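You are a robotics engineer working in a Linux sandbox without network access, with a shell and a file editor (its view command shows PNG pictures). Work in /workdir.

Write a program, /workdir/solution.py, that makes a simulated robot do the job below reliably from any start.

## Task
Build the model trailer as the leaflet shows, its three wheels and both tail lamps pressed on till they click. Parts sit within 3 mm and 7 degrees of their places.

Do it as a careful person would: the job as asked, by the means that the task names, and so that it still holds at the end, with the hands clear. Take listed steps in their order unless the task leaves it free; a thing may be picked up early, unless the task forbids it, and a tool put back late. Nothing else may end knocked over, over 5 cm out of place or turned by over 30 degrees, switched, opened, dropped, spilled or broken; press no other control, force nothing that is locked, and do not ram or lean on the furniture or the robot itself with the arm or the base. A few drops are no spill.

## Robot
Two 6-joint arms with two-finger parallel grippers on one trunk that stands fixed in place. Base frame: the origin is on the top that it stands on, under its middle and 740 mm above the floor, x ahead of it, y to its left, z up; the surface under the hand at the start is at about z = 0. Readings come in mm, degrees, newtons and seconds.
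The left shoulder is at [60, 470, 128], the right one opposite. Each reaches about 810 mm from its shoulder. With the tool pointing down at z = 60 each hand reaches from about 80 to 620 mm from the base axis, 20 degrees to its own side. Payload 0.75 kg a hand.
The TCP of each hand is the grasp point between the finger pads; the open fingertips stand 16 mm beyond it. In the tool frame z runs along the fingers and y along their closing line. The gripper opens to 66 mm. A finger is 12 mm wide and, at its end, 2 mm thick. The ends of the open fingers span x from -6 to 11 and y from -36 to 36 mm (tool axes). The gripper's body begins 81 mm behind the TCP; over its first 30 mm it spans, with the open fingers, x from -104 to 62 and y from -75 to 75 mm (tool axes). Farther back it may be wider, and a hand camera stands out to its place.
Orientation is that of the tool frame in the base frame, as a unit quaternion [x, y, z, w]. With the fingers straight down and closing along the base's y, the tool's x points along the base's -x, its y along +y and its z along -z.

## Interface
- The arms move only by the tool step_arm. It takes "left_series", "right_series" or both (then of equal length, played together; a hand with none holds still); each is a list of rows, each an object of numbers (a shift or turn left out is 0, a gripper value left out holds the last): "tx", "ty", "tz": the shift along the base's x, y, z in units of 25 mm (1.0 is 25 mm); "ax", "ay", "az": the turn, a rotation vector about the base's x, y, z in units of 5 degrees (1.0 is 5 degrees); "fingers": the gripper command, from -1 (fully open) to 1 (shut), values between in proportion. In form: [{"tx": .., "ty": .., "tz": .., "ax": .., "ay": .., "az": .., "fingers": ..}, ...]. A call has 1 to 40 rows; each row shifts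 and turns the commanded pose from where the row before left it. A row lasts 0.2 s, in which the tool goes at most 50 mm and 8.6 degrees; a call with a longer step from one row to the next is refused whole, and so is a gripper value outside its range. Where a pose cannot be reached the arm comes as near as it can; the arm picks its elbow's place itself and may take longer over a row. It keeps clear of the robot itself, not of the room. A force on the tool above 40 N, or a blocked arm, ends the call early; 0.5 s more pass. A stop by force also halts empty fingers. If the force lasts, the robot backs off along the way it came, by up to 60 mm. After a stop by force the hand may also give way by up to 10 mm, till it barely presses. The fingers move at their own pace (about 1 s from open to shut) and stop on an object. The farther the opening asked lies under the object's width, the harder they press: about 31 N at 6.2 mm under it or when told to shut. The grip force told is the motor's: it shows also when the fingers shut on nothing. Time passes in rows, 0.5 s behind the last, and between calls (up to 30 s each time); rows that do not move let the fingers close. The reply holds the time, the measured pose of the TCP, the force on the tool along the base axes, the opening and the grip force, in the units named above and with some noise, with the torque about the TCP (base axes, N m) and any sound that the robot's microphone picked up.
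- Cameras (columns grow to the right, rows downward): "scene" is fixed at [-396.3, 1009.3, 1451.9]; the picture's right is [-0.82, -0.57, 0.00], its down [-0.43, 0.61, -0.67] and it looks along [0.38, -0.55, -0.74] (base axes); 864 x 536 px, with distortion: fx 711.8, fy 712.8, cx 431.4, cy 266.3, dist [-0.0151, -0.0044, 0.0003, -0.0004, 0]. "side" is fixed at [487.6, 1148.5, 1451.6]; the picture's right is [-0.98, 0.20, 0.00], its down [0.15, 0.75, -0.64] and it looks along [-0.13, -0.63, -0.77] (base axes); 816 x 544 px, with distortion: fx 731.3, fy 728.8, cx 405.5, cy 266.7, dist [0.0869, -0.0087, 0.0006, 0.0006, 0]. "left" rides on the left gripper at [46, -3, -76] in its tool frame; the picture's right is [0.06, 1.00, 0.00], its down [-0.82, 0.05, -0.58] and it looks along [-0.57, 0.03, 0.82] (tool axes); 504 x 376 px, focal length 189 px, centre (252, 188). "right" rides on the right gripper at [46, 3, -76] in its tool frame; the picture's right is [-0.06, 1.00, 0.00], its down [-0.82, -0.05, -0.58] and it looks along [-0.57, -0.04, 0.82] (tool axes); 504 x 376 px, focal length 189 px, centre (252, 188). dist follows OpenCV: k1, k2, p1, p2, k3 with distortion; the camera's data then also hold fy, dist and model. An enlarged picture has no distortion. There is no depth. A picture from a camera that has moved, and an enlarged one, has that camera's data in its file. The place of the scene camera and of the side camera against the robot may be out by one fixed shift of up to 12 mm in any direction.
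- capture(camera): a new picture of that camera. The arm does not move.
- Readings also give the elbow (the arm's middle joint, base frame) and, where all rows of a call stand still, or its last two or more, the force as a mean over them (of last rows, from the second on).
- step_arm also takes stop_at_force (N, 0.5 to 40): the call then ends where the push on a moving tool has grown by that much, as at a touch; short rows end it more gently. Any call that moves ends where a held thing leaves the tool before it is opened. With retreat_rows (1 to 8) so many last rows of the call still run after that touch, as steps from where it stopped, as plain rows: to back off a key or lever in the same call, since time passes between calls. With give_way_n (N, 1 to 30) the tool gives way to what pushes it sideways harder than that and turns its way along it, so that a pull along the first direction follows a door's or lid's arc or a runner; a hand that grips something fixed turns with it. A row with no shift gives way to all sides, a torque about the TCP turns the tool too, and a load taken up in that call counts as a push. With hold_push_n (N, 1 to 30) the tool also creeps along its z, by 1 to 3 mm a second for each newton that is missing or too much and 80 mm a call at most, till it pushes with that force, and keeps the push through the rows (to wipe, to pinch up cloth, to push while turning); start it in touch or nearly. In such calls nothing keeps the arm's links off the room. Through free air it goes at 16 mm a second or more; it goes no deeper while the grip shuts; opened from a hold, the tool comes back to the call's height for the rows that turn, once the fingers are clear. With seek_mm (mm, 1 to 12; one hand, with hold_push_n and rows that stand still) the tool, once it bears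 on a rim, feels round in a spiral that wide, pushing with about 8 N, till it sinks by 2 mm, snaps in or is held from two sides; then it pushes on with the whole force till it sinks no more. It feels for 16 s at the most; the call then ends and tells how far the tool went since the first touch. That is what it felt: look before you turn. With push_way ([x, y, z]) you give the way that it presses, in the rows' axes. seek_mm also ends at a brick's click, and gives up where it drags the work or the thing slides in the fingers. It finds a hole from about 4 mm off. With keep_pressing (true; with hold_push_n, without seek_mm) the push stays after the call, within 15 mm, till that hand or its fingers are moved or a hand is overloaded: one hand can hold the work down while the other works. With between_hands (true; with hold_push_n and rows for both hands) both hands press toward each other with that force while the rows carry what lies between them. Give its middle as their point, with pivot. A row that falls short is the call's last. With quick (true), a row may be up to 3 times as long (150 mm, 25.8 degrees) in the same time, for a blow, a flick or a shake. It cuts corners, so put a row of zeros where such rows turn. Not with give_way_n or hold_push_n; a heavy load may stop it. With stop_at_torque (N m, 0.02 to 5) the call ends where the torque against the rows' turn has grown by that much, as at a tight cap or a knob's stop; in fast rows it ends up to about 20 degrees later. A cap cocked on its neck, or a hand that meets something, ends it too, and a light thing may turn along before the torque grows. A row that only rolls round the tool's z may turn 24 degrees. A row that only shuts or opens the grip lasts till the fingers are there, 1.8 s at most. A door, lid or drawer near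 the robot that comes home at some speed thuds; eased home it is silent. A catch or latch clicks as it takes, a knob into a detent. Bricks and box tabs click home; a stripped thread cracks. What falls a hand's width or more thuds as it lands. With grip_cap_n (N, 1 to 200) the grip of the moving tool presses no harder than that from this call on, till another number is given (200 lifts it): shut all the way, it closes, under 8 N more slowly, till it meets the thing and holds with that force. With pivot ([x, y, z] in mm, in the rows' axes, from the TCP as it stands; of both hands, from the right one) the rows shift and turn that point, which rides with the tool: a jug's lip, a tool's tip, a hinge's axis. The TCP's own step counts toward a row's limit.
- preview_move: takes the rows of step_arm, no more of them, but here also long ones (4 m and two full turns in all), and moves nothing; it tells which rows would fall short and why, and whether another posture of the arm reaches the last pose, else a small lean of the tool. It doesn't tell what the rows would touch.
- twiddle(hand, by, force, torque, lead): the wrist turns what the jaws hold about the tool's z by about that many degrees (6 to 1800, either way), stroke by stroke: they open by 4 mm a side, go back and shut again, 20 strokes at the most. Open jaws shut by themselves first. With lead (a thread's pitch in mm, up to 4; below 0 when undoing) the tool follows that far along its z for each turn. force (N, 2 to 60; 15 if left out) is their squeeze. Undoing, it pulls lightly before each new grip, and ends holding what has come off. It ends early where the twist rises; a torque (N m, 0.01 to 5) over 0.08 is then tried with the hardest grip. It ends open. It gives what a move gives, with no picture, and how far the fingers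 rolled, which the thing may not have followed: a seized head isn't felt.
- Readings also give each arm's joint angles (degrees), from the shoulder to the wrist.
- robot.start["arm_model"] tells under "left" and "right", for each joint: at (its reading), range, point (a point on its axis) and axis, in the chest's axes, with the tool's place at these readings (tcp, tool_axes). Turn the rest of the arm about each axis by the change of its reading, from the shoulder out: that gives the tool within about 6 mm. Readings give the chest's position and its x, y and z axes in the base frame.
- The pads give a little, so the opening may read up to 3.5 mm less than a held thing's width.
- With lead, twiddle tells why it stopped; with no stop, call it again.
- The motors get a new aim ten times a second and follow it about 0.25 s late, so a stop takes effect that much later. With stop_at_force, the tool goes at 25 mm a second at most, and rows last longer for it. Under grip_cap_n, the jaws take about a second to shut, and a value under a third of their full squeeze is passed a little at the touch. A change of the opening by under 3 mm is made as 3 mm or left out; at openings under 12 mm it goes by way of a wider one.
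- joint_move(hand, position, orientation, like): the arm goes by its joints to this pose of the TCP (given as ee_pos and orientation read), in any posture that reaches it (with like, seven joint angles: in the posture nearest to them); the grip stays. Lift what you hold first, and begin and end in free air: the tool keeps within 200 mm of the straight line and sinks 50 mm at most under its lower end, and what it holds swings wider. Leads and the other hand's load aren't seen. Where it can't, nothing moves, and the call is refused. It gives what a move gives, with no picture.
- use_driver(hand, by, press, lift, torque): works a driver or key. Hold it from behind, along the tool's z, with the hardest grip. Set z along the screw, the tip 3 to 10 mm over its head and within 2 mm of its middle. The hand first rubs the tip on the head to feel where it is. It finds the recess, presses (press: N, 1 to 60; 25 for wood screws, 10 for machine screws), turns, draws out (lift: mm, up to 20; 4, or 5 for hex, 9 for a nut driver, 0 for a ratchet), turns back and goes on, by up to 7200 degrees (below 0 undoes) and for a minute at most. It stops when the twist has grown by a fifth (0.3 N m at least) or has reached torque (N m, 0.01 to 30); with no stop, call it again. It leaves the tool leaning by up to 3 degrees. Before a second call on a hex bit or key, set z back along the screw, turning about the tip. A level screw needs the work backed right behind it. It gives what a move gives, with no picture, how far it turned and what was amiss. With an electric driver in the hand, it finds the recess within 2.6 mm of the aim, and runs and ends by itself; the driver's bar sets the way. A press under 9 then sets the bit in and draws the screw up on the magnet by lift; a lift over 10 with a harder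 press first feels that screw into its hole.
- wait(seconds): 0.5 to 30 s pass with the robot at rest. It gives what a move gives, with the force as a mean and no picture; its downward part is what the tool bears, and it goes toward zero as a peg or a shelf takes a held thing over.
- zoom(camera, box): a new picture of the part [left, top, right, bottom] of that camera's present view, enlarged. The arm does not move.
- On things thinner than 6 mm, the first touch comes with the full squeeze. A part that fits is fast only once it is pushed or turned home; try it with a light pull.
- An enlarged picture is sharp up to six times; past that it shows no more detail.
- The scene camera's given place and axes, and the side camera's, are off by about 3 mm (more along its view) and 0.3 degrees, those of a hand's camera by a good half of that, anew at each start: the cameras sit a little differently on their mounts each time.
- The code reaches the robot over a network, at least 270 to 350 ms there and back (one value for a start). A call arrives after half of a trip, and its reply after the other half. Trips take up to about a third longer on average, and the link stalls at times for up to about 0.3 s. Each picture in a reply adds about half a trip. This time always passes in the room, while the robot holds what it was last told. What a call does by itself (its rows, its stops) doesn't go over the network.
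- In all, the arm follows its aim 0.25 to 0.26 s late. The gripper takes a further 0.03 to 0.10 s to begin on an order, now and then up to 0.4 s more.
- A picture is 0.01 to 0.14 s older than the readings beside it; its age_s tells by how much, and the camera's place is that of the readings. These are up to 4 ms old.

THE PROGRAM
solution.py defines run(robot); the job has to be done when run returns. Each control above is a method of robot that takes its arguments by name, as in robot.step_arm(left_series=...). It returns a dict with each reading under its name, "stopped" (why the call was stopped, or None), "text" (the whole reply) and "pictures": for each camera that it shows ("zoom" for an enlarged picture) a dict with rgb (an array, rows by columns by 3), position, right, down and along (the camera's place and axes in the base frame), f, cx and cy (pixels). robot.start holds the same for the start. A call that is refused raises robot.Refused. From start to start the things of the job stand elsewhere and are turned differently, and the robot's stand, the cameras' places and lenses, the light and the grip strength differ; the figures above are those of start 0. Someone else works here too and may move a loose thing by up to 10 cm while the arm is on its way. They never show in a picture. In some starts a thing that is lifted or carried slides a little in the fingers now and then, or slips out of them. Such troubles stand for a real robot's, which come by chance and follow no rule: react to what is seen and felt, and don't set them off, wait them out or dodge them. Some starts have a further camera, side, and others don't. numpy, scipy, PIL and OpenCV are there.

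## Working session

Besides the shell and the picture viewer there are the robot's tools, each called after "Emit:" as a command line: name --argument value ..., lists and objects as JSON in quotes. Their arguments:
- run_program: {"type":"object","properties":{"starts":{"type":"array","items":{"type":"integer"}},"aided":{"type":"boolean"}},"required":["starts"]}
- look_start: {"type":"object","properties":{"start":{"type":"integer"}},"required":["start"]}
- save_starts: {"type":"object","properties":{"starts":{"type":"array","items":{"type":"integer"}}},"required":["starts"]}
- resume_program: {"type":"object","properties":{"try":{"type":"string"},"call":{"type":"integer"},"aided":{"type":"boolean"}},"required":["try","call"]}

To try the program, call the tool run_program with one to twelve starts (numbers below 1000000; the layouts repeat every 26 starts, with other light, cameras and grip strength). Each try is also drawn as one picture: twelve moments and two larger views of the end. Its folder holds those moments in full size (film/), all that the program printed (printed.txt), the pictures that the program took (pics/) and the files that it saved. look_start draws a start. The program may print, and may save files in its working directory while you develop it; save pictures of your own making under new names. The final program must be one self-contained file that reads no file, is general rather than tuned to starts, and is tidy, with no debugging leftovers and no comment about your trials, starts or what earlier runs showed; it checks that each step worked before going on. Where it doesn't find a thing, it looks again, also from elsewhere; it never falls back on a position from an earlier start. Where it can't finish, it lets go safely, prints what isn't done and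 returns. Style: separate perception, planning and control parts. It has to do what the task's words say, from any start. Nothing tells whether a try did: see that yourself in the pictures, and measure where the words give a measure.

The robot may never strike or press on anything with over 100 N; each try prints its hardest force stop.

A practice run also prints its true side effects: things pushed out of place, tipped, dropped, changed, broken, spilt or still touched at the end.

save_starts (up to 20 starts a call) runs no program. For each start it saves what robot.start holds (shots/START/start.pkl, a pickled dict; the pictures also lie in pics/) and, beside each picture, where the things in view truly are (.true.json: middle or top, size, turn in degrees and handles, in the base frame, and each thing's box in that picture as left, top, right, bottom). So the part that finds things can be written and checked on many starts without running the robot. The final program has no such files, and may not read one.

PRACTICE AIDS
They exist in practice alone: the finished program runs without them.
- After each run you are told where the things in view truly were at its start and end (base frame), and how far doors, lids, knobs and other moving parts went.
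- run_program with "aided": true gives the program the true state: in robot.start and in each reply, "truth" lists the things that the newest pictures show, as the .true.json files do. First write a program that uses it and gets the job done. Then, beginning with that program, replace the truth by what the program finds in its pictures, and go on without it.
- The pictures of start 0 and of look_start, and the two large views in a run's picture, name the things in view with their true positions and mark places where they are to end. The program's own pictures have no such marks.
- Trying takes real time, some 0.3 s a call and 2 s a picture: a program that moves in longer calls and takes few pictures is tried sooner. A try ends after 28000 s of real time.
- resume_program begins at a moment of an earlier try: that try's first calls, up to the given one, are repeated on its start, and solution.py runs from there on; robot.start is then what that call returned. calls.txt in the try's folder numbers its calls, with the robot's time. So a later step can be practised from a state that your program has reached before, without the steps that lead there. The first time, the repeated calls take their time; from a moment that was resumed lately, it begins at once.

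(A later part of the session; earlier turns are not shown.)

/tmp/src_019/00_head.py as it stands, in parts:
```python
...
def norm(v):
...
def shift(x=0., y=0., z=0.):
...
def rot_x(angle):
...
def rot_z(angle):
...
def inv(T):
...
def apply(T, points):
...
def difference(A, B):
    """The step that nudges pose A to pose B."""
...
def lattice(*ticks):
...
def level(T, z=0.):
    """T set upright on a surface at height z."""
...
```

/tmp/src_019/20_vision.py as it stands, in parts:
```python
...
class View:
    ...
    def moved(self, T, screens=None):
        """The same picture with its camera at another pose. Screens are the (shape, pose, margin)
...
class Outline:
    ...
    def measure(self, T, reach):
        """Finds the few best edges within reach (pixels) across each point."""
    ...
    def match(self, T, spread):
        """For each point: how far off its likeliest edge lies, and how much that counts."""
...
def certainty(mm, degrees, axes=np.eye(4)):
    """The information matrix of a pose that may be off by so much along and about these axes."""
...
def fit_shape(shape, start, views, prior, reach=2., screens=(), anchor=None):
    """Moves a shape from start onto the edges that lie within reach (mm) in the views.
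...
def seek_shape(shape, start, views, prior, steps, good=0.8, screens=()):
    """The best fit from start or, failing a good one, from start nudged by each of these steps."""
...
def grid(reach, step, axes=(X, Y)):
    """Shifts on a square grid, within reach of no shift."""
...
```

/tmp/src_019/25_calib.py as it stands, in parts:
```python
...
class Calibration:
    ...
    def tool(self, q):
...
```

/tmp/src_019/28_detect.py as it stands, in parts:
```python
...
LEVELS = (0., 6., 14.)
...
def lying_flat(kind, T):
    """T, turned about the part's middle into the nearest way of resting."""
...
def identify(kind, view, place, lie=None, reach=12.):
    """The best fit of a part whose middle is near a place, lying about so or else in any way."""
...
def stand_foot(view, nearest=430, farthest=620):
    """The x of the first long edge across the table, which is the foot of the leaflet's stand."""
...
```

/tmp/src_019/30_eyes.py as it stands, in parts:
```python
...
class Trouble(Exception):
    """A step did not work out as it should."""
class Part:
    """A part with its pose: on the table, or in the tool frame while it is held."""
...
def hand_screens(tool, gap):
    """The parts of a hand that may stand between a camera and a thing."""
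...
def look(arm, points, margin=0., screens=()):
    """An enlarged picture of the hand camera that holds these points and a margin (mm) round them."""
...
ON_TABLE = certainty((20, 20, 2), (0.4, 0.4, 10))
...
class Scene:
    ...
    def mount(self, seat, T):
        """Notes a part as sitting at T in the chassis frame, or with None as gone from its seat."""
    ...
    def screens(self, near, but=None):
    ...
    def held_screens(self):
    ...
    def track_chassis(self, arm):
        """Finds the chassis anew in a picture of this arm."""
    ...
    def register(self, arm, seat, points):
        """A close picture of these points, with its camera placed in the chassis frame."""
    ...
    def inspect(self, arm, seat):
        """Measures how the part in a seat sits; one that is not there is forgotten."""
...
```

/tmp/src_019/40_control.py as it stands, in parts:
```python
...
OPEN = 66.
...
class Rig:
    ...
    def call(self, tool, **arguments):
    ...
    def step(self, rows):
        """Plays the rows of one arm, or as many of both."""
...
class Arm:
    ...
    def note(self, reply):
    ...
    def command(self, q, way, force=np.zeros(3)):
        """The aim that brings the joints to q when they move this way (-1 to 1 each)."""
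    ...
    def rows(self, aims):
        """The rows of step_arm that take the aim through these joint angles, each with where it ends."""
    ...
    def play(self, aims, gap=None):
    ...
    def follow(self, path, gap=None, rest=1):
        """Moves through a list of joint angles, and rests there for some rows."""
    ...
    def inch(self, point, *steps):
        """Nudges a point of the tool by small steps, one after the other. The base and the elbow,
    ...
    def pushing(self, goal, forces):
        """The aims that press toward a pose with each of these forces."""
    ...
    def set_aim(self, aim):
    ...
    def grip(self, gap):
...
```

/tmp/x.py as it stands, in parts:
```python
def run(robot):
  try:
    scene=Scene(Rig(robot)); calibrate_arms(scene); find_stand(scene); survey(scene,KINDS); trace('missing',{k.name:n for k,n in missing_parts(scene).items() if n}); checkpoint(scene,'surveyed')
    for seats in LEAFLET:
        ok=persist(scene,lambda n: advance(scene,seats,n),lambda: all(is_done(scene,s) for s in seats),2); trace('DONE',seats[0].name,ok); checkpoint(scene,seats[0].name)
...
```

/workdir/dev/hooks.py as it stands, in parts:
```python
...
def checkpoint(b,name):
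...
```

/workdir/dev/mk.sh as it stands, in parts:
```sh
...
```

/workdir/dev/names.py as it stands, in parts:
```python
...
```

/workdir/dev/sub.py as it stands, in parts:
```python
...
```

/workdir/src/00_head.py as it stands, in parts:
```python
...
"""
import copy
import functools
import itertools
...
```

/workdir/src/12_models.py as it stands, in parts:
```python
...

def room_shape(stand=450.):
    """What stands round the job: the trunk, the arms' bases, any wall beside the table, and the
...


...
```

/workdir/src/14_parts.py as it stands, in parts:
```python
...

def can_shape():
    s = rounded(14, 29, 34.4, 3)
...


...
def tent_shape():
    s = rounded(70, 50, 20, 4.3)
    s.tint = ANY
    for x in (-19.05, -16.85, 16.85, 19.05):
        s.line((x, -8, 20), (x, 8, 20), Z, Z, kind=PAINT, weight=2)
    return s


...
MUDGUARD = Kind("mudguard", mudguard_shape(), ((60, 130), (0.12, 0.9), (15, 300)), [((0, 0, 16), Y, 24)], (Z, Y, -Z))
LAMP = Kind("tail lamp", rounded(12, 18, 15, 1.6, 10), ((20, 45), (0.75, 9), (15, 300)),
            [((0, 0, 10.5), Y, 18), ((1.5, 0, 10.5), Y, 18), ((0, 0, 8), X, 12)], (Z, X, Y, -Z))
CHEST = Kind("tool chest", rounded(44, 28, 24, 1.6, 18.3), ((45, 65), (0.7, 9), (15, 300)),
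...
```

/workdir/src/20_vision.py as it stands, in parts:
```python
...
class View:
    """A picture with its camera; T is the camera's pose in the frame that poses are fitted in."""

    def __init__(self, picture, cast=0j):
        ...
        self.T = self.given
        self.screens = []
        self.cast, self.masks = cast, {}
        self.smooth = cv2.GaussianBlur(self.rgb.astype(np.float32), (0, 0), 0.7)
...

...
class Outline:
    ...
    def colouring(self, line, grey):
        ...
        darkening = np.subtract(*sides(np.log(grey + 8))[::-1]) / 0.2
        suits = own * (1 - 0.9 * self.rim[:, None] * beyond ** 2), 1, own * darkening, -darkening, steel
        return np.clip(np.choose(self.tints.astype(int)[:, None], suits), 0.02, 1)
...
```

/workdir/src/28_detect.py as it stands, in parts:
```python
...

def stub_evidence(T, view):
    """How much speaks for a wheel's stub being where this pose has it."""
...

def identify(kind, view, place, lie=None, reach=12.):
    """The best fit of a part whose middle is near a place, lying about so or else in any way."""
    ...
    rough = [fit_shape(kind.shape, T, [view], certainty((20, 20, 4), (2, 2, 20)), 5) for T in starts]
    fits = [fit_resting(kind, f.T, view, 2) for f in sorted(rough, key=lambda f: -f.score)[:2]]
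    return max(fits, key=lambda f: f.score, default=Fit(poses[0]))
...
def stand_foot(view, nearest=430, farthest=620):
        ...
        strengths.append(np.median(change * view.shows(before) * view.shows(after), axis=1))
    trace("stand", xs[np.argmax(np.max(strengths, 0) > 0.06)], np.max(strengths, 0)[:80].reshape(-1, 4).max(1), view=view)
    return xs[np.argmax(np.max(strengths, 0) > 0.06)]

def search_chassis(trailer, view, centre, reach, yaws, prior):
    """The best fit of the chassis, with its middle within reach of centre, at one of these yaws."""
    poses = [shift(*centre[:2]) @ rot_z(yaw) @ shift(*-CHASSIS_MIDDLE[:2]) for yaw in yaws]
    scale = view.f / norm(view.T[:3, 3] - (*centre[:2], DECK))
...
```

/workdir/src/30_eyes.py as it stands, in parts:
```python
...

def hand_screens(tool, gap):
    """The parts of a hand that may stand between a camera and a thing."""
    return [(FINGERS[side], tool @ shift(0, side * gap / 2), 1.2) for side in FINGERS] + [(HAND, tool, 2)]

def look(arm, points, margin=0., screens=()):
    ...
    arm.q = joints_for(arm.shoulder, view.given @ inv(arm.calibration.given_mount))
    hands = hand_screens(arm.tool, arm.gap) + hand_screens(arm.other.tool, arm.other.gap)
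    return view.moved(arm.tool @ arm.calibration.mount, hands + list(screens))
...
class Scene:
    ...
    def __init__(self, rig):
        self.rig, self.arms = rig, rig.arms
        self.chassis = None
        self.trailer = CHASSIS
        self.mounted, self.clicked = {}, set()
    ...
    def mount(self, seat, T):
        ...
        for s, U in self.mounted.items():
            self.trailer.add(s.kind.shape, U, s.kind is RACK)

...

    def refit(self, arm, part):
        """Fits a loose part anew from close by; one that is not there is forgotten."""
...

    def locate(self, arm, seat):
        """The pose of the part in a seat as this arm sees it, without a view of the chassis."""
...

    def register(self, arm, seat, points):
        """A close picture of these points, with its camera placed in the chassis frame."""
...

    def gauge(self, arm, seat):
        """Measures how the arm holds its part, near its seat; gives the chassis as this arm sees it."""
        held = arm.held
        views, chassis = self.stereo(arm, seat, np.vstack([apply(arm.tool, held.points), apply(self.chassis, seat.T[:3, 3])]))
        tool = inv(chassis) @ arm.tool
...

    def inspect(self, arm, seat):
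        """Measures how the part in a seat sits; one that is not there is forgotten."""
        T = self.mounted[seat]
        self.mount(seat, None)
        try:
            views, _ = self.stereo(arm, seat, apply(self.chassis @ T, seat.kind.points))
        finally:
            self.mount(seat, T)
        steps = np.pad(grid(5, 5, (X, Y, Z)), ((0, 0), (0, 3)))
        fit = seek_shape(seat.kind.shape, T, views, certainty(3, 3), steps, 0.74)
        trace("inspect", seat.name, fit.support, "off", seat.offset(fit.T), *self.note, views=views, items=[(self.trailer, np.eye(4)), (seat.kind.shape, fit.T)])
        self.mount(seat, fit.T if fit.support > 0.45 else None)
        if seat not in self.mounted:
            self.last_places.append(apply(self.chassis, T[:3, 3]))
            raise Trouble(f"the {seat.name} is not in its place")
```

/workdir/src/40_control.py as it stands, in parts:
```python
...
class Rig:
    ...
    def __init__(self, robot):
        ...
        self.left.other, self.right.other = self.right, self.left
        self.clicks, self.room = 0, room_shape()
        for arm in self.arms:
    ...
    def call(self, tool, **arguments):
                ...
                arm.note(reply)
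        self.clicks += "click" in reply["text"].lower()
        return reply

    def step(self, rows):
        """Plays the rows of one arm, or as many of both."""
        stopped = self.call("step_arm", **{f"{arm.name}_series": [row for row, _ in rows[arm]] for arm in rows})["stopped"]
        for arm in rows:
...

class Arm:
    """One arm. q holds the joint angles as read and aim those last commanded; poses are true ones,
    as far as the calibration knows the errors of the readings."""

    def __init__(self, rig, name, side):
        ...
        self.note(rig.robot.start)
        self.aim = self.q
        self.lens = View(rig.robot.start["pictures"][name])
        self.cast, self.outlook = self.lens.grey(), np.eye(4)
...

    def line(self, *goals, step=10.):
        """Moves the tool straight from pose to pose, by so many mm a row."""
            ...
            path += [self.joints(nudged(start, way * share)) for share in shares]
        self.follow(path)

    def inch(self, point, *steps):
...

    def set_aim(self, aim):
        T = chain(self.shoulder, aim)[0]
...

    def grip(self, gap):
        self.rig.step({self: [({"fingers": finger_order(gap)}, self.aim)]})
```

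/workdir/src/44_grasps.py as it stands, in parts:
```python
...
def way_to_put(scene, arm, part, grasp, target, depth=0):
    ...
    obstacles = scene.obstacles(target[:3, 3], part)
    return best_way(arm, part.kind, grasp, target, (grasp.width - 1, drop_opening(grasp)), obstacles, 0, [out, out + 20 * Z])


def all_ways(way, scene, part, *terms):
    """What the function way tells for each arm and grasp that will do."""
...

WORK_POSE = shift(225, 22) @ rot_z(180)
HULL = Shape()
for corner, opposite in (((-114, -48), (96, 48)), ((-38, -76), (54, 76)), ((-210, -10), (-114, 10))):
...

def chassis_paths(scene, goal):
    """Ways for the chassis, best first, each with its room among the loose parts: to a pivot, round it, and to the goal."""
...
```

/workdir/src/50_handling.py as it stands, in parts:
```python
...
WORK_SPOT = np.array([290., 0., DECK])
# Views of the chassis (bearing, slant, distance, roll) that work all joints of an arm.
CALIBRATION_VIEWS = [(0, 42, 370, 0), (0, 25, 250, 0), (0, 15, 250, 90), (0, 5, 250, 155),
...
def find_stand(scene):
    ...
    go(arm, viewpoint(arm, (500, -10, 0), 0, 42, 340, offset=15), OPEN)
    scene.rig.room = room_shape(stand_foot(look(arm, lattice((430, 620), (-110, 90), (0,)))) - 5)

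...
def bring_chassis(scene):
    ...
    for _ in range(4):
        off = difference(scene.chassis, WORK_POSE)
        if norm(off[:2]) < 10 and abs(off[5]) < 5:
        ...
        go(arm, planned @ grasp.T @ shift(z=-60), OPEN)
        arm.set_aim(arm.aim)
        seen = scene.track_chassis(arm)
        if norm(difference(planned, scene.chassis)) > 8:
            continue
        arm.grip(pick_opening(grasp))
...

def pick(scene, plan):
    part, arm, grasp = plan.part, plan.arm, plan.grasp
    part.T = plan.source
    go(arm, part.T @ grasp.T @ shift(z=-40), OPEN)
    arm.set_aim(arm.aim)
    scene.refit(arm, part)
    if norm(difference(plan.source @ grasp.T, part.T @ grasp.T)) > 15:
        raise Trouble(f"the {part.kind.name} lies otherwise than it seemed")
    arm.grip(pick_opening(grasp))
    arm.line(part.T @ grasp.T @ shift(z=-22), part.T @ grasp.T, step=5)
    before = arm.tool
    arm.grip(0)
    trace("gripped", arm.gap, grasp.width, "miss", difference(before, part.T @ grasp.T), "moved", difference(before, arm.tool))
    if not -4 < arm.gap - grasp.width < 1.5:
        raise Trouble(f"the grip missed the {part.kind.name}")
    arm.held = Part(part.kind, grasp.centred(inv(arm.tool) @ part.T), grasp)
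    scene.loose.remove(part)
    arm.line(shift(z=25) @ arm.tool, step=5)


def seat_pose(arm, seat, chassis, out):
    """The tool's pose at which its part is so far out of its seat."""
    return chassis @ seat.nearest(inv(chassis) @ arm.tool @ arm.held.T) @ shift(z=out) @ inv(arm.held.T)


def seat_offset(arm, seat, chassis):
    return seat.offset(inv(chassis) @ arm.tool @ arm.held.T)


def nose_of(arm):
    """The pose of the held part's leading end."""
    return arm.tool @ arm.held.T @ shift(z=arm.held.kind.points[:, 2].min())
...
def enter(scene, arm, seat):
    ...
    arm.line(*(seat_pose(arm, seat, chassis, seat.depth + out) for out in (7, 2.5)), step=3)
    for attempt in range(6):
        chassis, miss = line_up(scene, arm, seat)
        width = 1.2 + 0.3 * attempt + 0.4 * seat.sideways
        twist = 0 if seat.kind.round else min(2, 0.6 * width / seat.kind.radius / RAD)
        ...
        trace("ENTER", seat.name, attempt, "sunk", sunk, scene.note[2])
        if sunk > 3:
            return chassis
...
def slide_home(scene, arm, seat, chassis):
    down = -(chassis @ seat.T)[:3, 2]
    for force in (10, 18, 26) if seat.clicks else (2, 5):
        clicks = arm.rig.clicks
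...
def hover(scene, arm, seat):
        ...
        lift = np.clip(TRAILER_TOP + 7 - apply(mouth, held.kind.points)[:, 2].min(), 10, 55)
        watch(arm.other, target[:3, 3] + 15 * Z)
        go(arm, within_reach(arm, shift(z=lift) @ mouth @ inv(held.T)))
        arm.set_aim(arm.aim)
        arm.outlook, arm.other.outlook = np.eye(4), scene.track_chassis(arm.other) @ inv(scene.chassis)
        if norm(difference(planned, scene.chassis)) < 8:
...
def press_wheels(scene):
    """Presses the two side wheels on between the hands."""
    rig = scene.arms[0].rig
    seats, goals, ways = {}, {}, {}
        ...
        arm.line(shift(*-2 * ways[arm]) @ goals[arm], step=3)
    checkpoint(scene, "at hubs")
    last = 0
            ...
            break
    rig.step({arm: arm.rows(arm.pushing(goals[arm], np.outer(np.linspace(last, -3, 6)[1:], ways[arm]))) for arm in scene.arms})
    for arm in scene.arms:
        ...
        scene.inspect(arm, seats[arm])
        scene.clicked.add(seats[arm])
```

View /tmp/v.png

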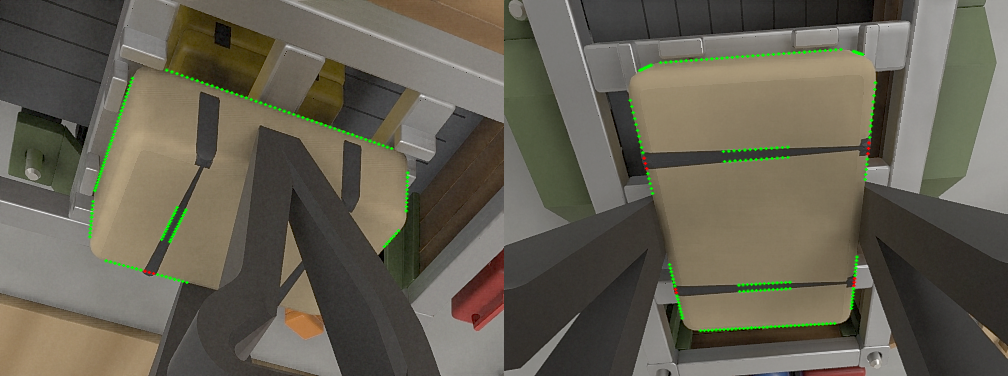

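```bash
cd /workdir && cat > /tmp/e.py <<'E'
exec(open('/workdir/dev/sub.py').read())
# ---- models
sub('14','def can_shape():','''def lamp_shape():
    s = Shape(1.2, smooth=True)
    s.box_edges((-5.9, -8.9, 0), (5.9, 8.9, 10), 1.2, "+z")
    s.box_edges((-6.2, -9, 10), (6.2, 9, 15.2), 2.4, "-z")
    s.block((-5.6, -8.6, 0.4), (5.6, 8.6, 14.5))
    for T in (np.eye(4), rot_z(180)):
        s.line((5.8, -7, 9.9), (5.8, 7, 9.9), X, X, kind=GROOVE, T=T, weight=0.5)
        s.line((-4, 8.6, 9.9), (4, 8.6, 9.9), Y, Y, kind=GROOVE, T=T, weight=0.5)
        s.line((2.4, -4.4, 0), (2.4, 4.4, 0), -Z, -Z, kind=PAINT, T=T)
        s.line((-2.4, 4.4, 0), (2.4, 4.4, 0), -Z, -Z, kind=PAINT, T=T)
    return s


def can_shape():''')
sub('14','''rounded(12, 18, 15, 1.6, 10), ((20, 45), (0.75, 9), (15, 300)),''','''lamp_shape(), ((10, 48), (0.4, 9), (15, 300)),''')
sub('14','''((0, 0, 8), X, 12)], (Z, X, Y, -Z))''','''((0, 0, 8), X, 12)], (Z, X, Y, -Z),
            telltale=((20, 45), (0.75, 9), (15, 300)))''')
sub('14','s = rounded(70, 50, 20, 4.3)','s = rounded(70, 50, 20.4, 3.8)')
sub('14','s.line((x, -8, 20), (x, 8, 20), Z','s.line((x, -8, 20.4), (x, 8, 20.4), Z')
# ---- vision
sub('20','''    """A picture with its camera; T is the camera's pose in the frame that poses are fitted in."""''','''    """A picture with its camera; T is the camera's pose in the frame that poses are fitted in.
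    Its doubt is how much less a thing's outline counts where the thing's colour goes on beyond it."""''')
sub('20','        self.screens = []\n','        self.screens, self.doubt = [], 0.9\n')
sub('20','(1 - 0.9 * self.rim','(1 - self.view.doubt * self.rim')
cut('28','def stub_evidence','def identify','''def evidence(shape, T, views):
    """How many more of a shape's edges are found at this pose than are missed."""
    total = 0.
    for outline in (Outline(shape, T, view) for view in views):
        if len(outline.places):
            outline.measure(T, 5)
            total += (outline.match(T, 1.5)[1] - 0.6)[outline.tints != DARKER].sum()
    return total


def fit_resting(kind, start, views, reach):
    """Fits a part that lies on the table or a tray, or that leans on something. One view
    tells the height only roughly, so that it is taken to be one of the levels."""
    def bottom(T):
        return apply(T, kind.points)[:, 2].min()

    def at_height(T, height):
        sight = apply(T, kind.middle) - views[0].T[:3, 3]
        return shift(*sight * (height - bottom(T)) / sight[2]) @ T

    rough = fit_shape(kind.shape, start, views[:1], certainty((20, 20, 3), (1, 1, 20)), reach)
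    fits = []
    for height in LEVELS if bottom(start) < 30 else [bottom(start)]:
        flat = at_height(lying_flat(kind, rough.T), height)
        fit = fit_shape(kind.shape, flat, views, certainty((20, 20, 0.4 if len(views) == 1 else 3), (0.1, 0.1, 20)), 2.5)
        fits.append((fit.support - 0.002 * abs(height - bottom(start)), fit))
    best = max(fits, key=lambda f: f[0])[1]
    leaning = fit_shape(kind.shape, at_height(rough.T, bottom(best.T)), views, certainty((20, 20, 3), (6, 6, 20)), 3)
    if leaning.support > best.support + 0.08:
        best = leaning
    if kind in (WHEEL, LAMP):
        over = best.T @ (shift(z=15.2) if kind is LAMP else np.eye(4)) @ rot_x(180)
        best.T = max((best.T, over), key=lambda T: evidence(kind.shape, T, views) + 3 * T[2, 2] + 5 * min(0, bottom(T) + 3))
    best.T = at_height(best.T, max(-1, bottom(best.T)))
    return best


''')
sub('28','fit_resting(kind, f.T, view, 2)','fit_resting(kind, f.T, [view], 2)')
cut('28','    trace("stand"','\n\ndef search_chassis','''    trace("stand", xs[np.argmax(np.max(strengths, 0) > 0.2)], np.max(strengths, 0)[:80].reshape(-1, 4).max(1), view=view)
    return xs[np.argmax(np.max(strengths, 0) > 0.2)]
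''')
# ---- eyes
sub('30','''def hand_screens(tool, gap):
    """The parts of a hand that may stand between a camera and a thing."""
    return [(FINGERS[side], tool @ shift(0, side * gap / 2), 1.2) for side in FINGERS] + [(HAND, tool, 2)]''','''def hand_screens(tool, gap, margin):
    """The parts of a hand that may stand between a camera and a thing."""
    return [(FINGERS[side], tool @ shift(0, side * gap / 2), margin) for side in FINGERS] + [(HAND, tool, 2)]''')
sub('30','hand_screens(arm.tool, arm.gap) + hand_screens(arm.other.tool, arm.other.gap)','hand_screens(arm.tool, arm.gap + 2.6, 0.6) + hand_screens(arm.other.tool, arm.other.gap, 1.2)')
cut('30','    def refit','    def locate','''    def refit(self, arm, part, earlier=()):
        """Fits a part anew from close by, along with earlier views; one that is not there is forgotten."""
        view = look(arm, part.points, 8, self.screens(part.middle, part))
        fit = fit_resting(part.kind, part.T, [*earlier, view], 6)
        if earlier:
            fit = fit_shape(part.kind.shape, fit.T, [view], certainty((3, 3, 0.1), (0.1, 0.1, 3)), 2)
        if fit.support < 0.7:
            fit = max(fit, identify(part.kind, view, part.middle, part.T), key=lambda f: f.score + 0.05 * (f is fit))
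        trace("refit", part.kind.name, fit.support, difference(part.T, fit.T), "bottom", apply(fit.T, part.kind.points)[:, 2].min(), view=view, items=[(part.kind.shape, fit.T)])
        if fit.support < 0.55:
            self.loose.remove(part)
            self.last_places.append(part.middle)
            raise Trouble(f"the {part.kind.name} is not where it was seen")
        part.T = part.kind.nearest(fit.T, part.T)
        return view

''')
cut('30','    def register','    def gauge','''    def register(self, arm, seat, points, screens):
        """A close picture of these points, with its camera placed in the chassis frame."""
        around = apply(self.chassis, seat.T[:3, 3] * (0.7, 0.4, 0) + grid(80, 80) + DECK * Z)
        views = [look(arm, around, 10), look(arm, points, 8)]
        steps = np.pad(grid(9, 6), ((0, 0), (0, 3)))
        fit = seek_shape(self.trailer, arm.outlook @ self.chassis, views, ON_TABLE, steps, 0.76, screens)
        if fit.support < 0.55:
            trace("register failed", arm.name, fit.support, fit.count, views=views, items=[(self.trailer, fit.T)])
            raise Trouble("the chassis was not seen")
        to_chassis = inv(fit.T)
        hands = [(shape, to_chassis @ T, grow) for shape, T, grow in views[1].screens]
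        view = views[1].moved(to_chassis @ views[1].T, hands + [(self.trailer, np.eye(4), 0.)])
        view.doubt = 0.3
        return view, fit

    def stereo(self, arm, seat, points, screens):
        """Views of these points from both hands in the chassis frame, and the chassis as this arm sees it."""
        (far, by_other), (near, by_own) = (self.register(a, seat, points, screens) for a in (arm.other, arm))
        self.note = (np.array([by_other.support, by_own.support]), "moved", difference(arm.other.outlook @ self.chassis, by_other.T)[[0, 1, 5]], "cams", difference(by_other.T, by_own.T)[[0, 1, 2, 5]])
        self.chassis = level(by_own.T)
        arm.outlook, arm.other.outlook = by_own.T @ inv(self.chassis), by_other.T @ inv(self.chassis)
        return [far, near], by_own.T

''')
sub('30','''        views, chassis = self.stereo(arm, seat, np.vstack([apply(arm.tool, held.points), apply(self.chassis, seat.T[:3, 3])]))''','''        points = np.vstack([apply(arm.tool, held.points), apply(self.chassis, seat.T[:3, 3])])
        views, chassis = self.stereo(arm, seat, points, self.held_screens())''')
cut('30','    def inspect',None,'''    def inspect(self, arm, seat):
        """Measures how the part in a seat sits; one that is not there is forgotten."""
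        shape, T = seat.kind.shape, self.mounted[seat]
        self.mount(seat, None)
        try:
            views, _ = self.stereo(arm, seat, apply(self.chassis @ T, seat.kind.points), [(shape, self.chassis @ T, 1.5)])
        finally:
            self.mount(seat, T)
        fit = fit_shape(shape, seat.nearest(T) @ shift(z=seat.offset(T)[2]), views, certainty((0.3, 0.3, 3), 0.3, seat.T), 2.5)
        free = seek_shape(shape, T, views, certainty(3, 3), np.pad(grid(5, 5, (X, Y, Z)), ((0, 0), (0, 3))), 0.74)
        trace("inspect", seat.name, fit.support, "off", seat.offset(fit.T), free.support, seat.offset(free.T), self.note[0], views=views, items=[(self.trailer, np.eye(4)), (seat.kind.shape, fit.T)])
        if free.score > fit.score + 0.08:
            fit = free
        self.mount(seat, fit.T if fit.support > 0.45 else None)
        if seat not in self.mounted:
            self.last_places.append(apply(self.chassis, T[:3, 3]))
            raise Trouble(f"the {seat.name} is not in its place")


''')
sub('30','''            self.trailer.add(s.kind.shape, U, s.kind is RACK)''','''            self.trailer.add(s.kind.shape, s.nearest(U) if s.holds(U) else U, s.kind is RACK)''')
# ---- control
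sub('40','''        self.clicks += "click" in reply["text"].lower()
''','''        self.clicks += sum(str(reply.get("heard")).count(sound) for sound in ("snap", "click"))
''')
cut('40','        stopped = self.call("step_arm"','\n\nclass Arm','''        reply = self.call("step_arm", **{f"{arm.name}_series": [row for row, _ in rows[arm]] for arm in rows})
        for arm in rows:
            arm.aim = rows[arm][-1][1]
        if reply["stopped"] or "out of reach" in reply["text"]:
            for arm in rows:
                arm.aim = arm.command(arm.q, 0)
                arm.relax()
            raise Trouble(f"the robot stopped: {reply['stopped'] or 'out of reach'}")
''')
cut('40','    def set_aim','    def grip','''    def renew_aim(self):
        """Tells the robot the aim outright, since the one that it sums up from rows drifts."""
        T = chain(self.shoulder, self.aim)[0]
        with contextlib.suppress(Trouble):
            self.rig.call("joint_move", hand=self.name, position=T[:3, 3].tolist(),
                          orientation=Rotation.from_matrix(T[:3, :3]).as_quat().tolist())

    def relax(self):
        """Sets the aim so that the arm stays where it is and presses on nothing."""
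        self.way = np.zeros(6)
        aim = self.command(self.q, self.way)
        if not np.allclose(aim, self.aim):
            self.play([(aim + self.aim) / 2, aim])
        self.renew_aim()

''')
sub('40','''        self.aim = self.q
''','''        self.aim = self.command(self.q, 0)
''')
sub('40','self.clicks, self.room = 0, room_shape()','self.clicks, self.room = 0, room_shape(450)')
sub('12','stand=450.','stand')
sub('00','import copy\n','import contextlib\nimport copy\n')
s=open('/workdir/src/50_handling.py').read().replace('arm.set_aim(arm.aim)','arm.renew_aim()').replace('WORK_POSE','scene.work_pose'); open('/workdir/src/50_handling.py','w').write(s)
sub('44','WORK_POSE = shift(225, 22) @ rot_z(180)\n','')
sub('44','def chassis_paths','''def work_pose(stand):
    """Where the chassis is to stand, between the trunk and the leaflet's stand."""
    return shift(np.clip(stand - 197, 230, 245), 22) @ rot_z(180)


def chassis_paths''')
sub('30','        self.chassis = None\n','        self.chassis = self.work_pose = None\n')
sub('50','''    scene.rig.room = room_shape(stand_foot(look(arm, lattice((430, 620), (-110, 90), (0,)))) - 5)''','''    stand = stand_foot(look(arm, lattice((430, 620), (-110, 90), (0,)))) - 5
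    scene.rig.room, scene.work_pose = room_shape(stand), work_pose(stand)''')
sub('44','''    return best_way(arm, part.kind, grasp, target, (grasp.width - 1, drop_opening(grasp)), obstacles, 0, [out, out + 20 * Z])
''','''    score, T = best_way(arm, part.kind, grasp, target, (grasp.width - 1, drop_opening(grasp)), obstacles, 0, [out, out + 20 * Z])
    if score > 3 and part.kind is LAMP:
        eye, foot = apply(inv(scene.chassis) @ T, [apply(grasp.T, arm.calibration.mount[:3, 3]), 2 * Z])
        score -= 3 * scene.trailer.hides(eye, foot[None], slack=12)[0]
    return score, T
''')
sub('44','def all_ways','''def side_view(scene, arm, part, grasp):
    """A pose off the way to a grasp, from which the hand sees the part at another angle."""
    gaps, obstacles = (pick_opening(grasp), OPEN), scene.obstacles(part.middle, part)
    poses = [shift(z=z) @ part.T @ grasp.T @ shift(0, y, -40) for z in (20, 45) for y in (35, -35)]
    best = max(poses, key=lambda T: ease(arm, T, gaps, obstacles, 0, []) - T[2, 3] / 50)
    return best if ease(arm, best, gaps, obstacles, 0, []) > 0 else part.T @ grasp.T @ shift(z=-50)


def all_ways''')
cut('50','def pick(','def seat_pose','''def pick(scene, plan):
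    part, arm, grasp = plan.part, plan.arm, plan.grasp

    def refit(*earlier):
        view = scene.refit(arm, part, earlier)
        if norm(difference(plan.source @ grasp.T, part.T @ grasp.T)) > 18:
            raise Trouble(f"the {part.kind.name} lies otherwise than it seemed")
        return view

    part.T = plan.source
    go(arm, side_view(scene, arm, part, grasp), OPEN)
    aside = refit()
    arm.line(part.T @ grasp.T @ shift(z=-40), gap=pick_opening(grasp))
    arm.renew_aim()
    refit(aside)
    goal = part.T @ grasp.T
    arm.line(goal @ shift(z=-22), goal, step=5)
    miss = difference(arm.tool, goal)
    if norm(miss[:3]) > 1:
        arm.inch(arm.tool[:3, 3], miss)
    before = arm.tool
    arm.grip(0)
    trace("gripped", arm.gap, grasp.width, "miss", miss[:3], difference(before, goal)[:3], "moved", difference(before, arm.tool)[:3])
    if not -4 < arm.gap - grasp.width < 1.5:
        raise Trouble(f"the grip missed the {part.kind.name}")
    arm.held = Part(part.kind, grasp.centred(inv(arm.tool) @ part.T), grasp)
    scene.loose.remove(part)
    arm.line(shift(z=25) @ arm.tool, step=5)


''')
sub('40','def line(self, *goals, step=10.):','def line(self, *goals, step=10., gap=None):')
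sub('40','        self.follow(path)\n','        self.follow(path, gap)\n')
sub('50','for attempt in range(6):','for attempt in range(4):')
sub('50','width = 1.2 + 0.3 * attempt','width = 1.2 + 0.4 * attempt')
sub('50','if sunk > 3:','if sunk > min(3, seat.depth / 2):')
sub('50','(10, 18, 26) if','(10, 18, 26, 33) if')
sub('50','''        watch(arm.other, target[:3, 3] + 15 * Z)
        go(arm, within_reach(arm, shift(z=lift) @ mouth @ inv(held.T)))
''','''        go(arm, within_reach(arm, shift(z=lift) @ mouth @ inv(held.T)))
        watch(arm.other, target[:3, 3] + 15 * Z)
''')
cut('50','    checkpoint(scene, "at hubs")','    rig.step({arm: arm.rows(arm.pushing(goals[arm], np.outer(np.linspace(last, -3','''    last, clicks = 0, rig.clicks
    for force in (8, 16, 21, 25, 29, 34):
        rig.step({arm: arm.rows(arm.pushing(goals[arm], np.outer(np.linspace(last, force, 6)[1:], ways[arm] - 0.06 * Z)))
                  for arm in scene.arms})
        last = force
        trace("squeeze", force, *[x for arm in scene.arms for x in (arm.force, difference(goals[arm], arm.tool)[:3])], rig.clicks)
        if rig.clicks - clicks >= (2 if force < 29 else 1):
            break
''')
sub('50','''        scene.clicked.add(seats[arm])
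''','''        if seats[arm].offset(scene.mounted[seats[arm]])[2] < CLICKED_WHEEL:
            scene.clicked.add(seats[arm])
    if not scene.clicked.issuperset(seats.values()):
        raise Trouble("a side wheel did not click")
''')
sub('50','''    """Presses the two side wheels on between the hands."""
    rig = scene.arms[0].rig''','''    """Presses the two side wheels on between the hands. Two clicks may sound as one, so the wheels' depth decides."""
    rig = scene.rig''')
sub('50','# Views of the chassis','''# A wheel that has clicked stands out less than this.
CLICKED_WHEEL = 0.9
# Views of the chassis''')
sub('60','WORK_POSE','scene.work_pose')
sub('60','''    scene.track_chassis(arm)
''','''    scene.track_chassis(arm)
    park(arm)
''')
E
python /tmp/e.py && dev/mk.sh /tmp/x.py
```

```text
(no output)
```

```bash
cd /workdir; wc -l src/* dev/*.py dev/*.sh /tmp/x.py; ls runs | tail -12; free -m; df -h . | tail -1
```

```text
   111 src/00_head.py
    51 src/05_kin.py
   162 src/10_shape.py
    93 src/12_models.py
   152 src/14_parts.py
   282 src/20_vision.py
    77 src/25_calib.py
   168 src/28_detect.py
   205 src/30_eyes.py
   165 src/40_control.py
    94 src/42_routes.py
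   290 src/44_grasps.py
   374 src/50_handling.py
    95 src/60_job.py
    85 dev/dv.py
    73 dev/hooks.py
     8 dev/jl.py
    93 dev/lib0.py
    19 dev/meas.py
     8 dev/names.py
    37 dev/pm.py
    15 dev/show.py
     6 dev/sub.py
     7 dev/truth.py
    17 dev/view.py
     7 dev/x_full.py
     3 dev/mk.sh
     3 dev/o.sh
     7 /tmp/x.py
  2707 total
015_start3
015_start4
016_start0
016_start3
016_start4
017_start0
018_start0
019_start11
019_start14
019_start3
019_start8
020_start3
               total        used        free      shared  buff/cache   available
Mem:            3984         373        3464          13         390        3611
Swap:              0           0           0
/dev/vda        252G  4.7G   77G   6% /
```

```bash
cd /workdir; cat src/60_job* /tmp/x.py dev/hooks.py dev/mk.sh
```

```text
# =============================================================================
# The job
# =============================================================================

def fit_part(scene, seats):
    """Takes a loose part to one of these seats, or else moves one so that this can be done."""
    def supplied():
        return [seat for seat in seats if any(part.kind is seat.kind for part in scene.loose)]

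    off = difference(scene.chassis, scene.work_pose)
    if norm(off[:2]) > 30 or abs(off[5]) > 12:
        bring_chassis(scene)
    if not supplied():
        survey(scene, [seats[0].kind])
    if not supplied():
        raise Trouble(f"no {seats[0].kind.name} was found")
    plan, seat = plan_move(scene, supplied())
    trace("=== plan", plan.part.kind.name, seat and seat.name, plan.arm.name, plan.score, plan.grasp.width, plan.grasp.T[:3, 2], plan.arm.joints(plan.target @ plan.grasp.T).round())
    if seat and plan.part.middle[1] * plan.arm.side > 150:
        watch(plan.arm.other, plan.target[:3, 3] + 15 * Z)
    else:
        park(plan.arm.other)
    pick(scene, plan)
    if seat:
        put_on(scene, plan.arm, seat)
    else:
        set_down(scene, plan.arm, plan.target)


def recover(scene):
    """Brings the hands clear after a step went wrong, and finds the chassis again."""
    for arm in scene.arms:
        arm.relax()
        if arm.held and arm.gap < arm.held.grasp.width / 3:
            scene.last_places.append(arm.tool[:3, 3])
            arm.held = None
        if not arm.held and arm.tool[2, 3] < 130:
            let_go(arm)
    for arm in sorted(scene.arms, key=lambda a: bool(a.held)):
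        park(arm)
    arm = min(scene.arms, key=lambda a: bool(a.held))
    go(arm, viewpoint(arm, apply(scene.chassis, CHASSIS_MIDDLE), 0, 35, 330), OPEN)
    scene.track_chassis(arm)
    park(arm)


def put_away(scene, arm):
    """Sets down what a hand holds, the right way up if it can."""
    ways = [way_to_put(scene, arm, arm.held, arm.held.grasp, T) for T in resting_poses(scene, arm, arm.held)]
    set_down(scene, arm, max(ways, key=lambda way: way[0])[1])


def advance(scene, seats, failures):
    """Does the next thing that this step of the leaflet needs."""
    empty = [seat for seat in seats if seat not in scene.mounted]
    askew = [seat for seat in seats if seat in scene.mounted and not seat.holds(scene.mounted[seat], 7 * seat.sideways)]
    holder = next((arm for arm in scene.arms if arm.held), None)
    if holder:
        suitable = [seat for seat in empty if seat.kind is holder.held.kind]
        if suitable and failures % 2:
            put_on(scene, holder, suitable[0])
        else:
            put_away(scene, holder)
    elif askew:
        scene.loose.append(Part(askew[0].kind, scene.chassis @ scene.mounted[askew[0]]))
        scene.mount(askew[0], None)
    elif empty:
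        fit_part(scene, empty)
    elif seats[0].sideways:
        press_wheels(scene)
    else:
        press_down(scene, next(seat for seat in seats if not is_done(scene, seat)))


def is_done(scene, seat):
    return seat in scene.mounted and seat.holds(scene.mounted[seat]) and (seat in scene.clicked or not seat.clicks)


def persist(scene, step, done, limit=5):
    """Repeats a step, which is told how often it has failed, till it is done."""
    failures, shaken = 0, False
    for _ in range(3 * limit):
        try:
            if shaken:
                recover(scene)
            shaken = False
            if done() or failures >= limit:
                break
            step(failures)
        except Trouble as trouble:
            trace("TROUBLE", trouble)
            failures, shaken = failures + 1, True
    return done()


def run(robot):
  try:
    scene=Scene(Rig(robot)); calibrate_arms(scene); find_stand(scene); survey(scene,KINDS); trace('missing',{k.name:n for k,n in missing_parts(scene).items() if n}); checkpoint(scene,'surveyed')
    for seats in LEAFLET:
        ok=persist(scene,lambda n: advance(scene,seats,n),lambda: all(is_done(scene,s) for s in seats),2); trace('DONE',seats[0].name,ok); checkpoint(scene,seats[0].name)
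    for arm in scene.arms: park(arm)
  except Exception: trace(_tb.format_exc())
# development hooks: appended to the sources for practice runs only
import os as _os, pickle as _pickle, time as _time, traceback as _tb
np.set_printoptions(precision=2,suppress=True,linewidth=220)
_S=dict(n=0,t=0.,pic=0,t0=_time.time(),truth={},k=0)
def _fmt(a):
    if isinstance(a,(float,np.floating)): return f'{a:.2f}'
    return str(a)
def trace(*a,view=None,items=(),views=(),dump=None):
    tag=''
    vs=([view] if view is not None else [])+list(views)
    if vs or dump is not None:
        _os.makedirs('ov',exist_ok=True); _S['k']+=1; tag=f" [ov{_S['k']}]"
    if vs:
        ims=[]
        for v in vs:
            im=(255*(v.rgb/255.)**0.65).astype(np.uint8)
            for shape,T in items:
                o=Outline(shape,T,v.moved(v.T,[s for s in v.screens if s[0] is not shape]),[(s,U,0.) for s,U in items if U is not T])
                if len(o.places)==0: continue
                o.measure(T,4); e,t=o.match(T,1.0)
                for p,w in zip(o.origin,t): cv2.circle(im,(int(p[0]*16),int(p[1]*16)),12,(0,255,0) if w>0.5 else (255,0,0),-1,cv2.LINE_AA,4)
            ims.append(cv2.resize(im,(504,376)))
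        cv2.imwrite(f"ov/{_S['k']}.jpg",np.hstack(ims)[...,::-1])
    if vs or dump is not None:
        _pickle.dump(dict(a=[_fmt(x) for x in a],views=[(v.pic,v.T,[(U,g) for s,U,g in v.screens[:6]]) for v in vs],more=[[(s.normals,s.bounds,U,g) for s,U,g in v.screens[6:]] for v in vs],poses=[T for s,T in items],dump=dump,casts=[v.cast for v in vs]),open(f"ov/{_S['k']}.pkl",'wb'))
    open('out.txt','a').write(f"#{_S['n']} {_S['t']:.0f}s "+' '.join(_fmt(x) for x in a)+tag+'\n')
_call=Rig.call
def _logged(self,tool,**kw):
    _S['n']+=1
    try: r=_call(self,tool,**kw)
    except Trouble as e: trace('REFUSED',e); raise
    _S['t']=r.get('time',_S['t'])
    for t in r.get('truth') or []: _S['truth'].setdefault(t['name'],{})[_S['n']]=_S['truth'].get(t['name'],{}).get(_S['n'],[])+[t]
    for p in (r.get('pictures') or {}).values():
        _S['pic']+=1; _os.makedirs('raw',exist_ok=True); p['pic']=_S['pic']
        q=dict(p); q['rgb']=cv2.imencode('.png',np.asarray(p['rgb']))[1]; q['truth']=r.get('truth'); _pickle.dump(q,open(f"raw/{_S['pic']}.pkl",'wb'))
    extra=[l for l in r['text'].split('\n') if not l.startswith(('time','left_','right_','chest','taken','truth','left joints','right joints','stopped in','stops so'))]
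    if (extra or r['stopped']) and tool not in('zoom','capture'): trace('TEXT',r['stopped'],' | '.join(extra)[:400])
    if 'left_ee_pos' in r:
        with open('log.pkl','ab') as f: _pickle.dump((_S['n'],tool,kw,{k:v for k,v in r.items() if k not in('pictures','truth','text')}),f)
    return r
Rig.call=_logged
_vinit=View.__init__
def _vi(self,p,*a): _vinit(self,p,*a); self.pic=p.get('pic')
View.__init__=_vi
def snap(b,point,half=110,cam='side',name='snap'):
    v=View(b.rig.robot.start['pictures'][cam]) if cam in b.rig.robot.start.get('pictures',{}) else _S['fixed'][cam]
    c=v.project(point); h=half*v.f/norm(v.T[:3,3]-point)
    r=b.rig.call('zoom',camera=cam,box=[c[0]-1.34*h,c[1]-h,c[0]+1.34*h,c[1]+h]); trace(name,view=View(r['pictures']['zoom']))
def record(*a):
    with open('moves.pkl','ab') as f: _pickle.dump((_S['n'],)+a,f)
class _P(_pickle.Pickler):
    def persistent_id(self,o):
        if isinstance(o,Kind): return ('kind',o.name)
        if isinstance(o,Seat) and o in SEATS: return ('seat',o.name)
        if isinstance(o,type) and o.__name__ in globals() and globals()[o.__name__] is o and o.__module__==__name__: return ('class',o.__name__)
        if o is CHASSIS: return ('class','CHASSIS')
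        if o is _S.get('robot'): return ('robot','')
class _U(_pickle.Unpickler):
    def persistent_load(self,p):
        if p[0]=='kind': return [k for k in globals().values() if isinstance(k,Kind) and k.name==p[1]][0]
        if p[0]=='seat': return [k for k in SEATS if k.name==p[1]][0]
        return globals()[p[1]] if p[0]=='class' else _S.get('robot')
def checkpoint(b,name):
    rig=b.arms[0].rig; _S['robot']=rig.robot; _os.makedirs('cp',exist_ok=True)
    _S.setdefault('fixed',{c:View(p) for c,p in rig.robot.start.get('pictures',{}).items() if c in('side','scene')})
    for v in list(_S['fixed'].values())+[a.lens for a in rig.arms]: v.rgb=v.smooth=v.tones=None
    with open(f"cp/{_S['n']}.pkl",'wb') as f: _P(f).dump((b,{k:_S[k] for k in('n','t','fixed','truth')}))
    trace('CHECKPOINT',name)
def restore(robot,run,n):
    _S['robot']=robot
    b,s=_U(open(f'/workdir/runs/{run}/cp/{n}.pkl','rb')).load(); _S.update(s); return b
_NAMES={'wheel':'trailer wheel','mudguard':'trailer mudguard','tool chest':'model tool chest','jerry can':'jerry can','gas bottle':'model gas bottle','long board':'long side board','short board':'short end board','roof rack':'roof rack','tent case':'roof tent case'}
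#!/bin/bash
# usage: mk.sh [experiment file]  -> solution.py with dev hooks
cd /workdir; { echo "import os; os.environ['OMP_NUM_THREADS']=os.environ['OPENBLAS_NUM_THREADS']='1'"; cat src/*.py dev/hooks.py $1; } > solution.py; python dev/names.py
```

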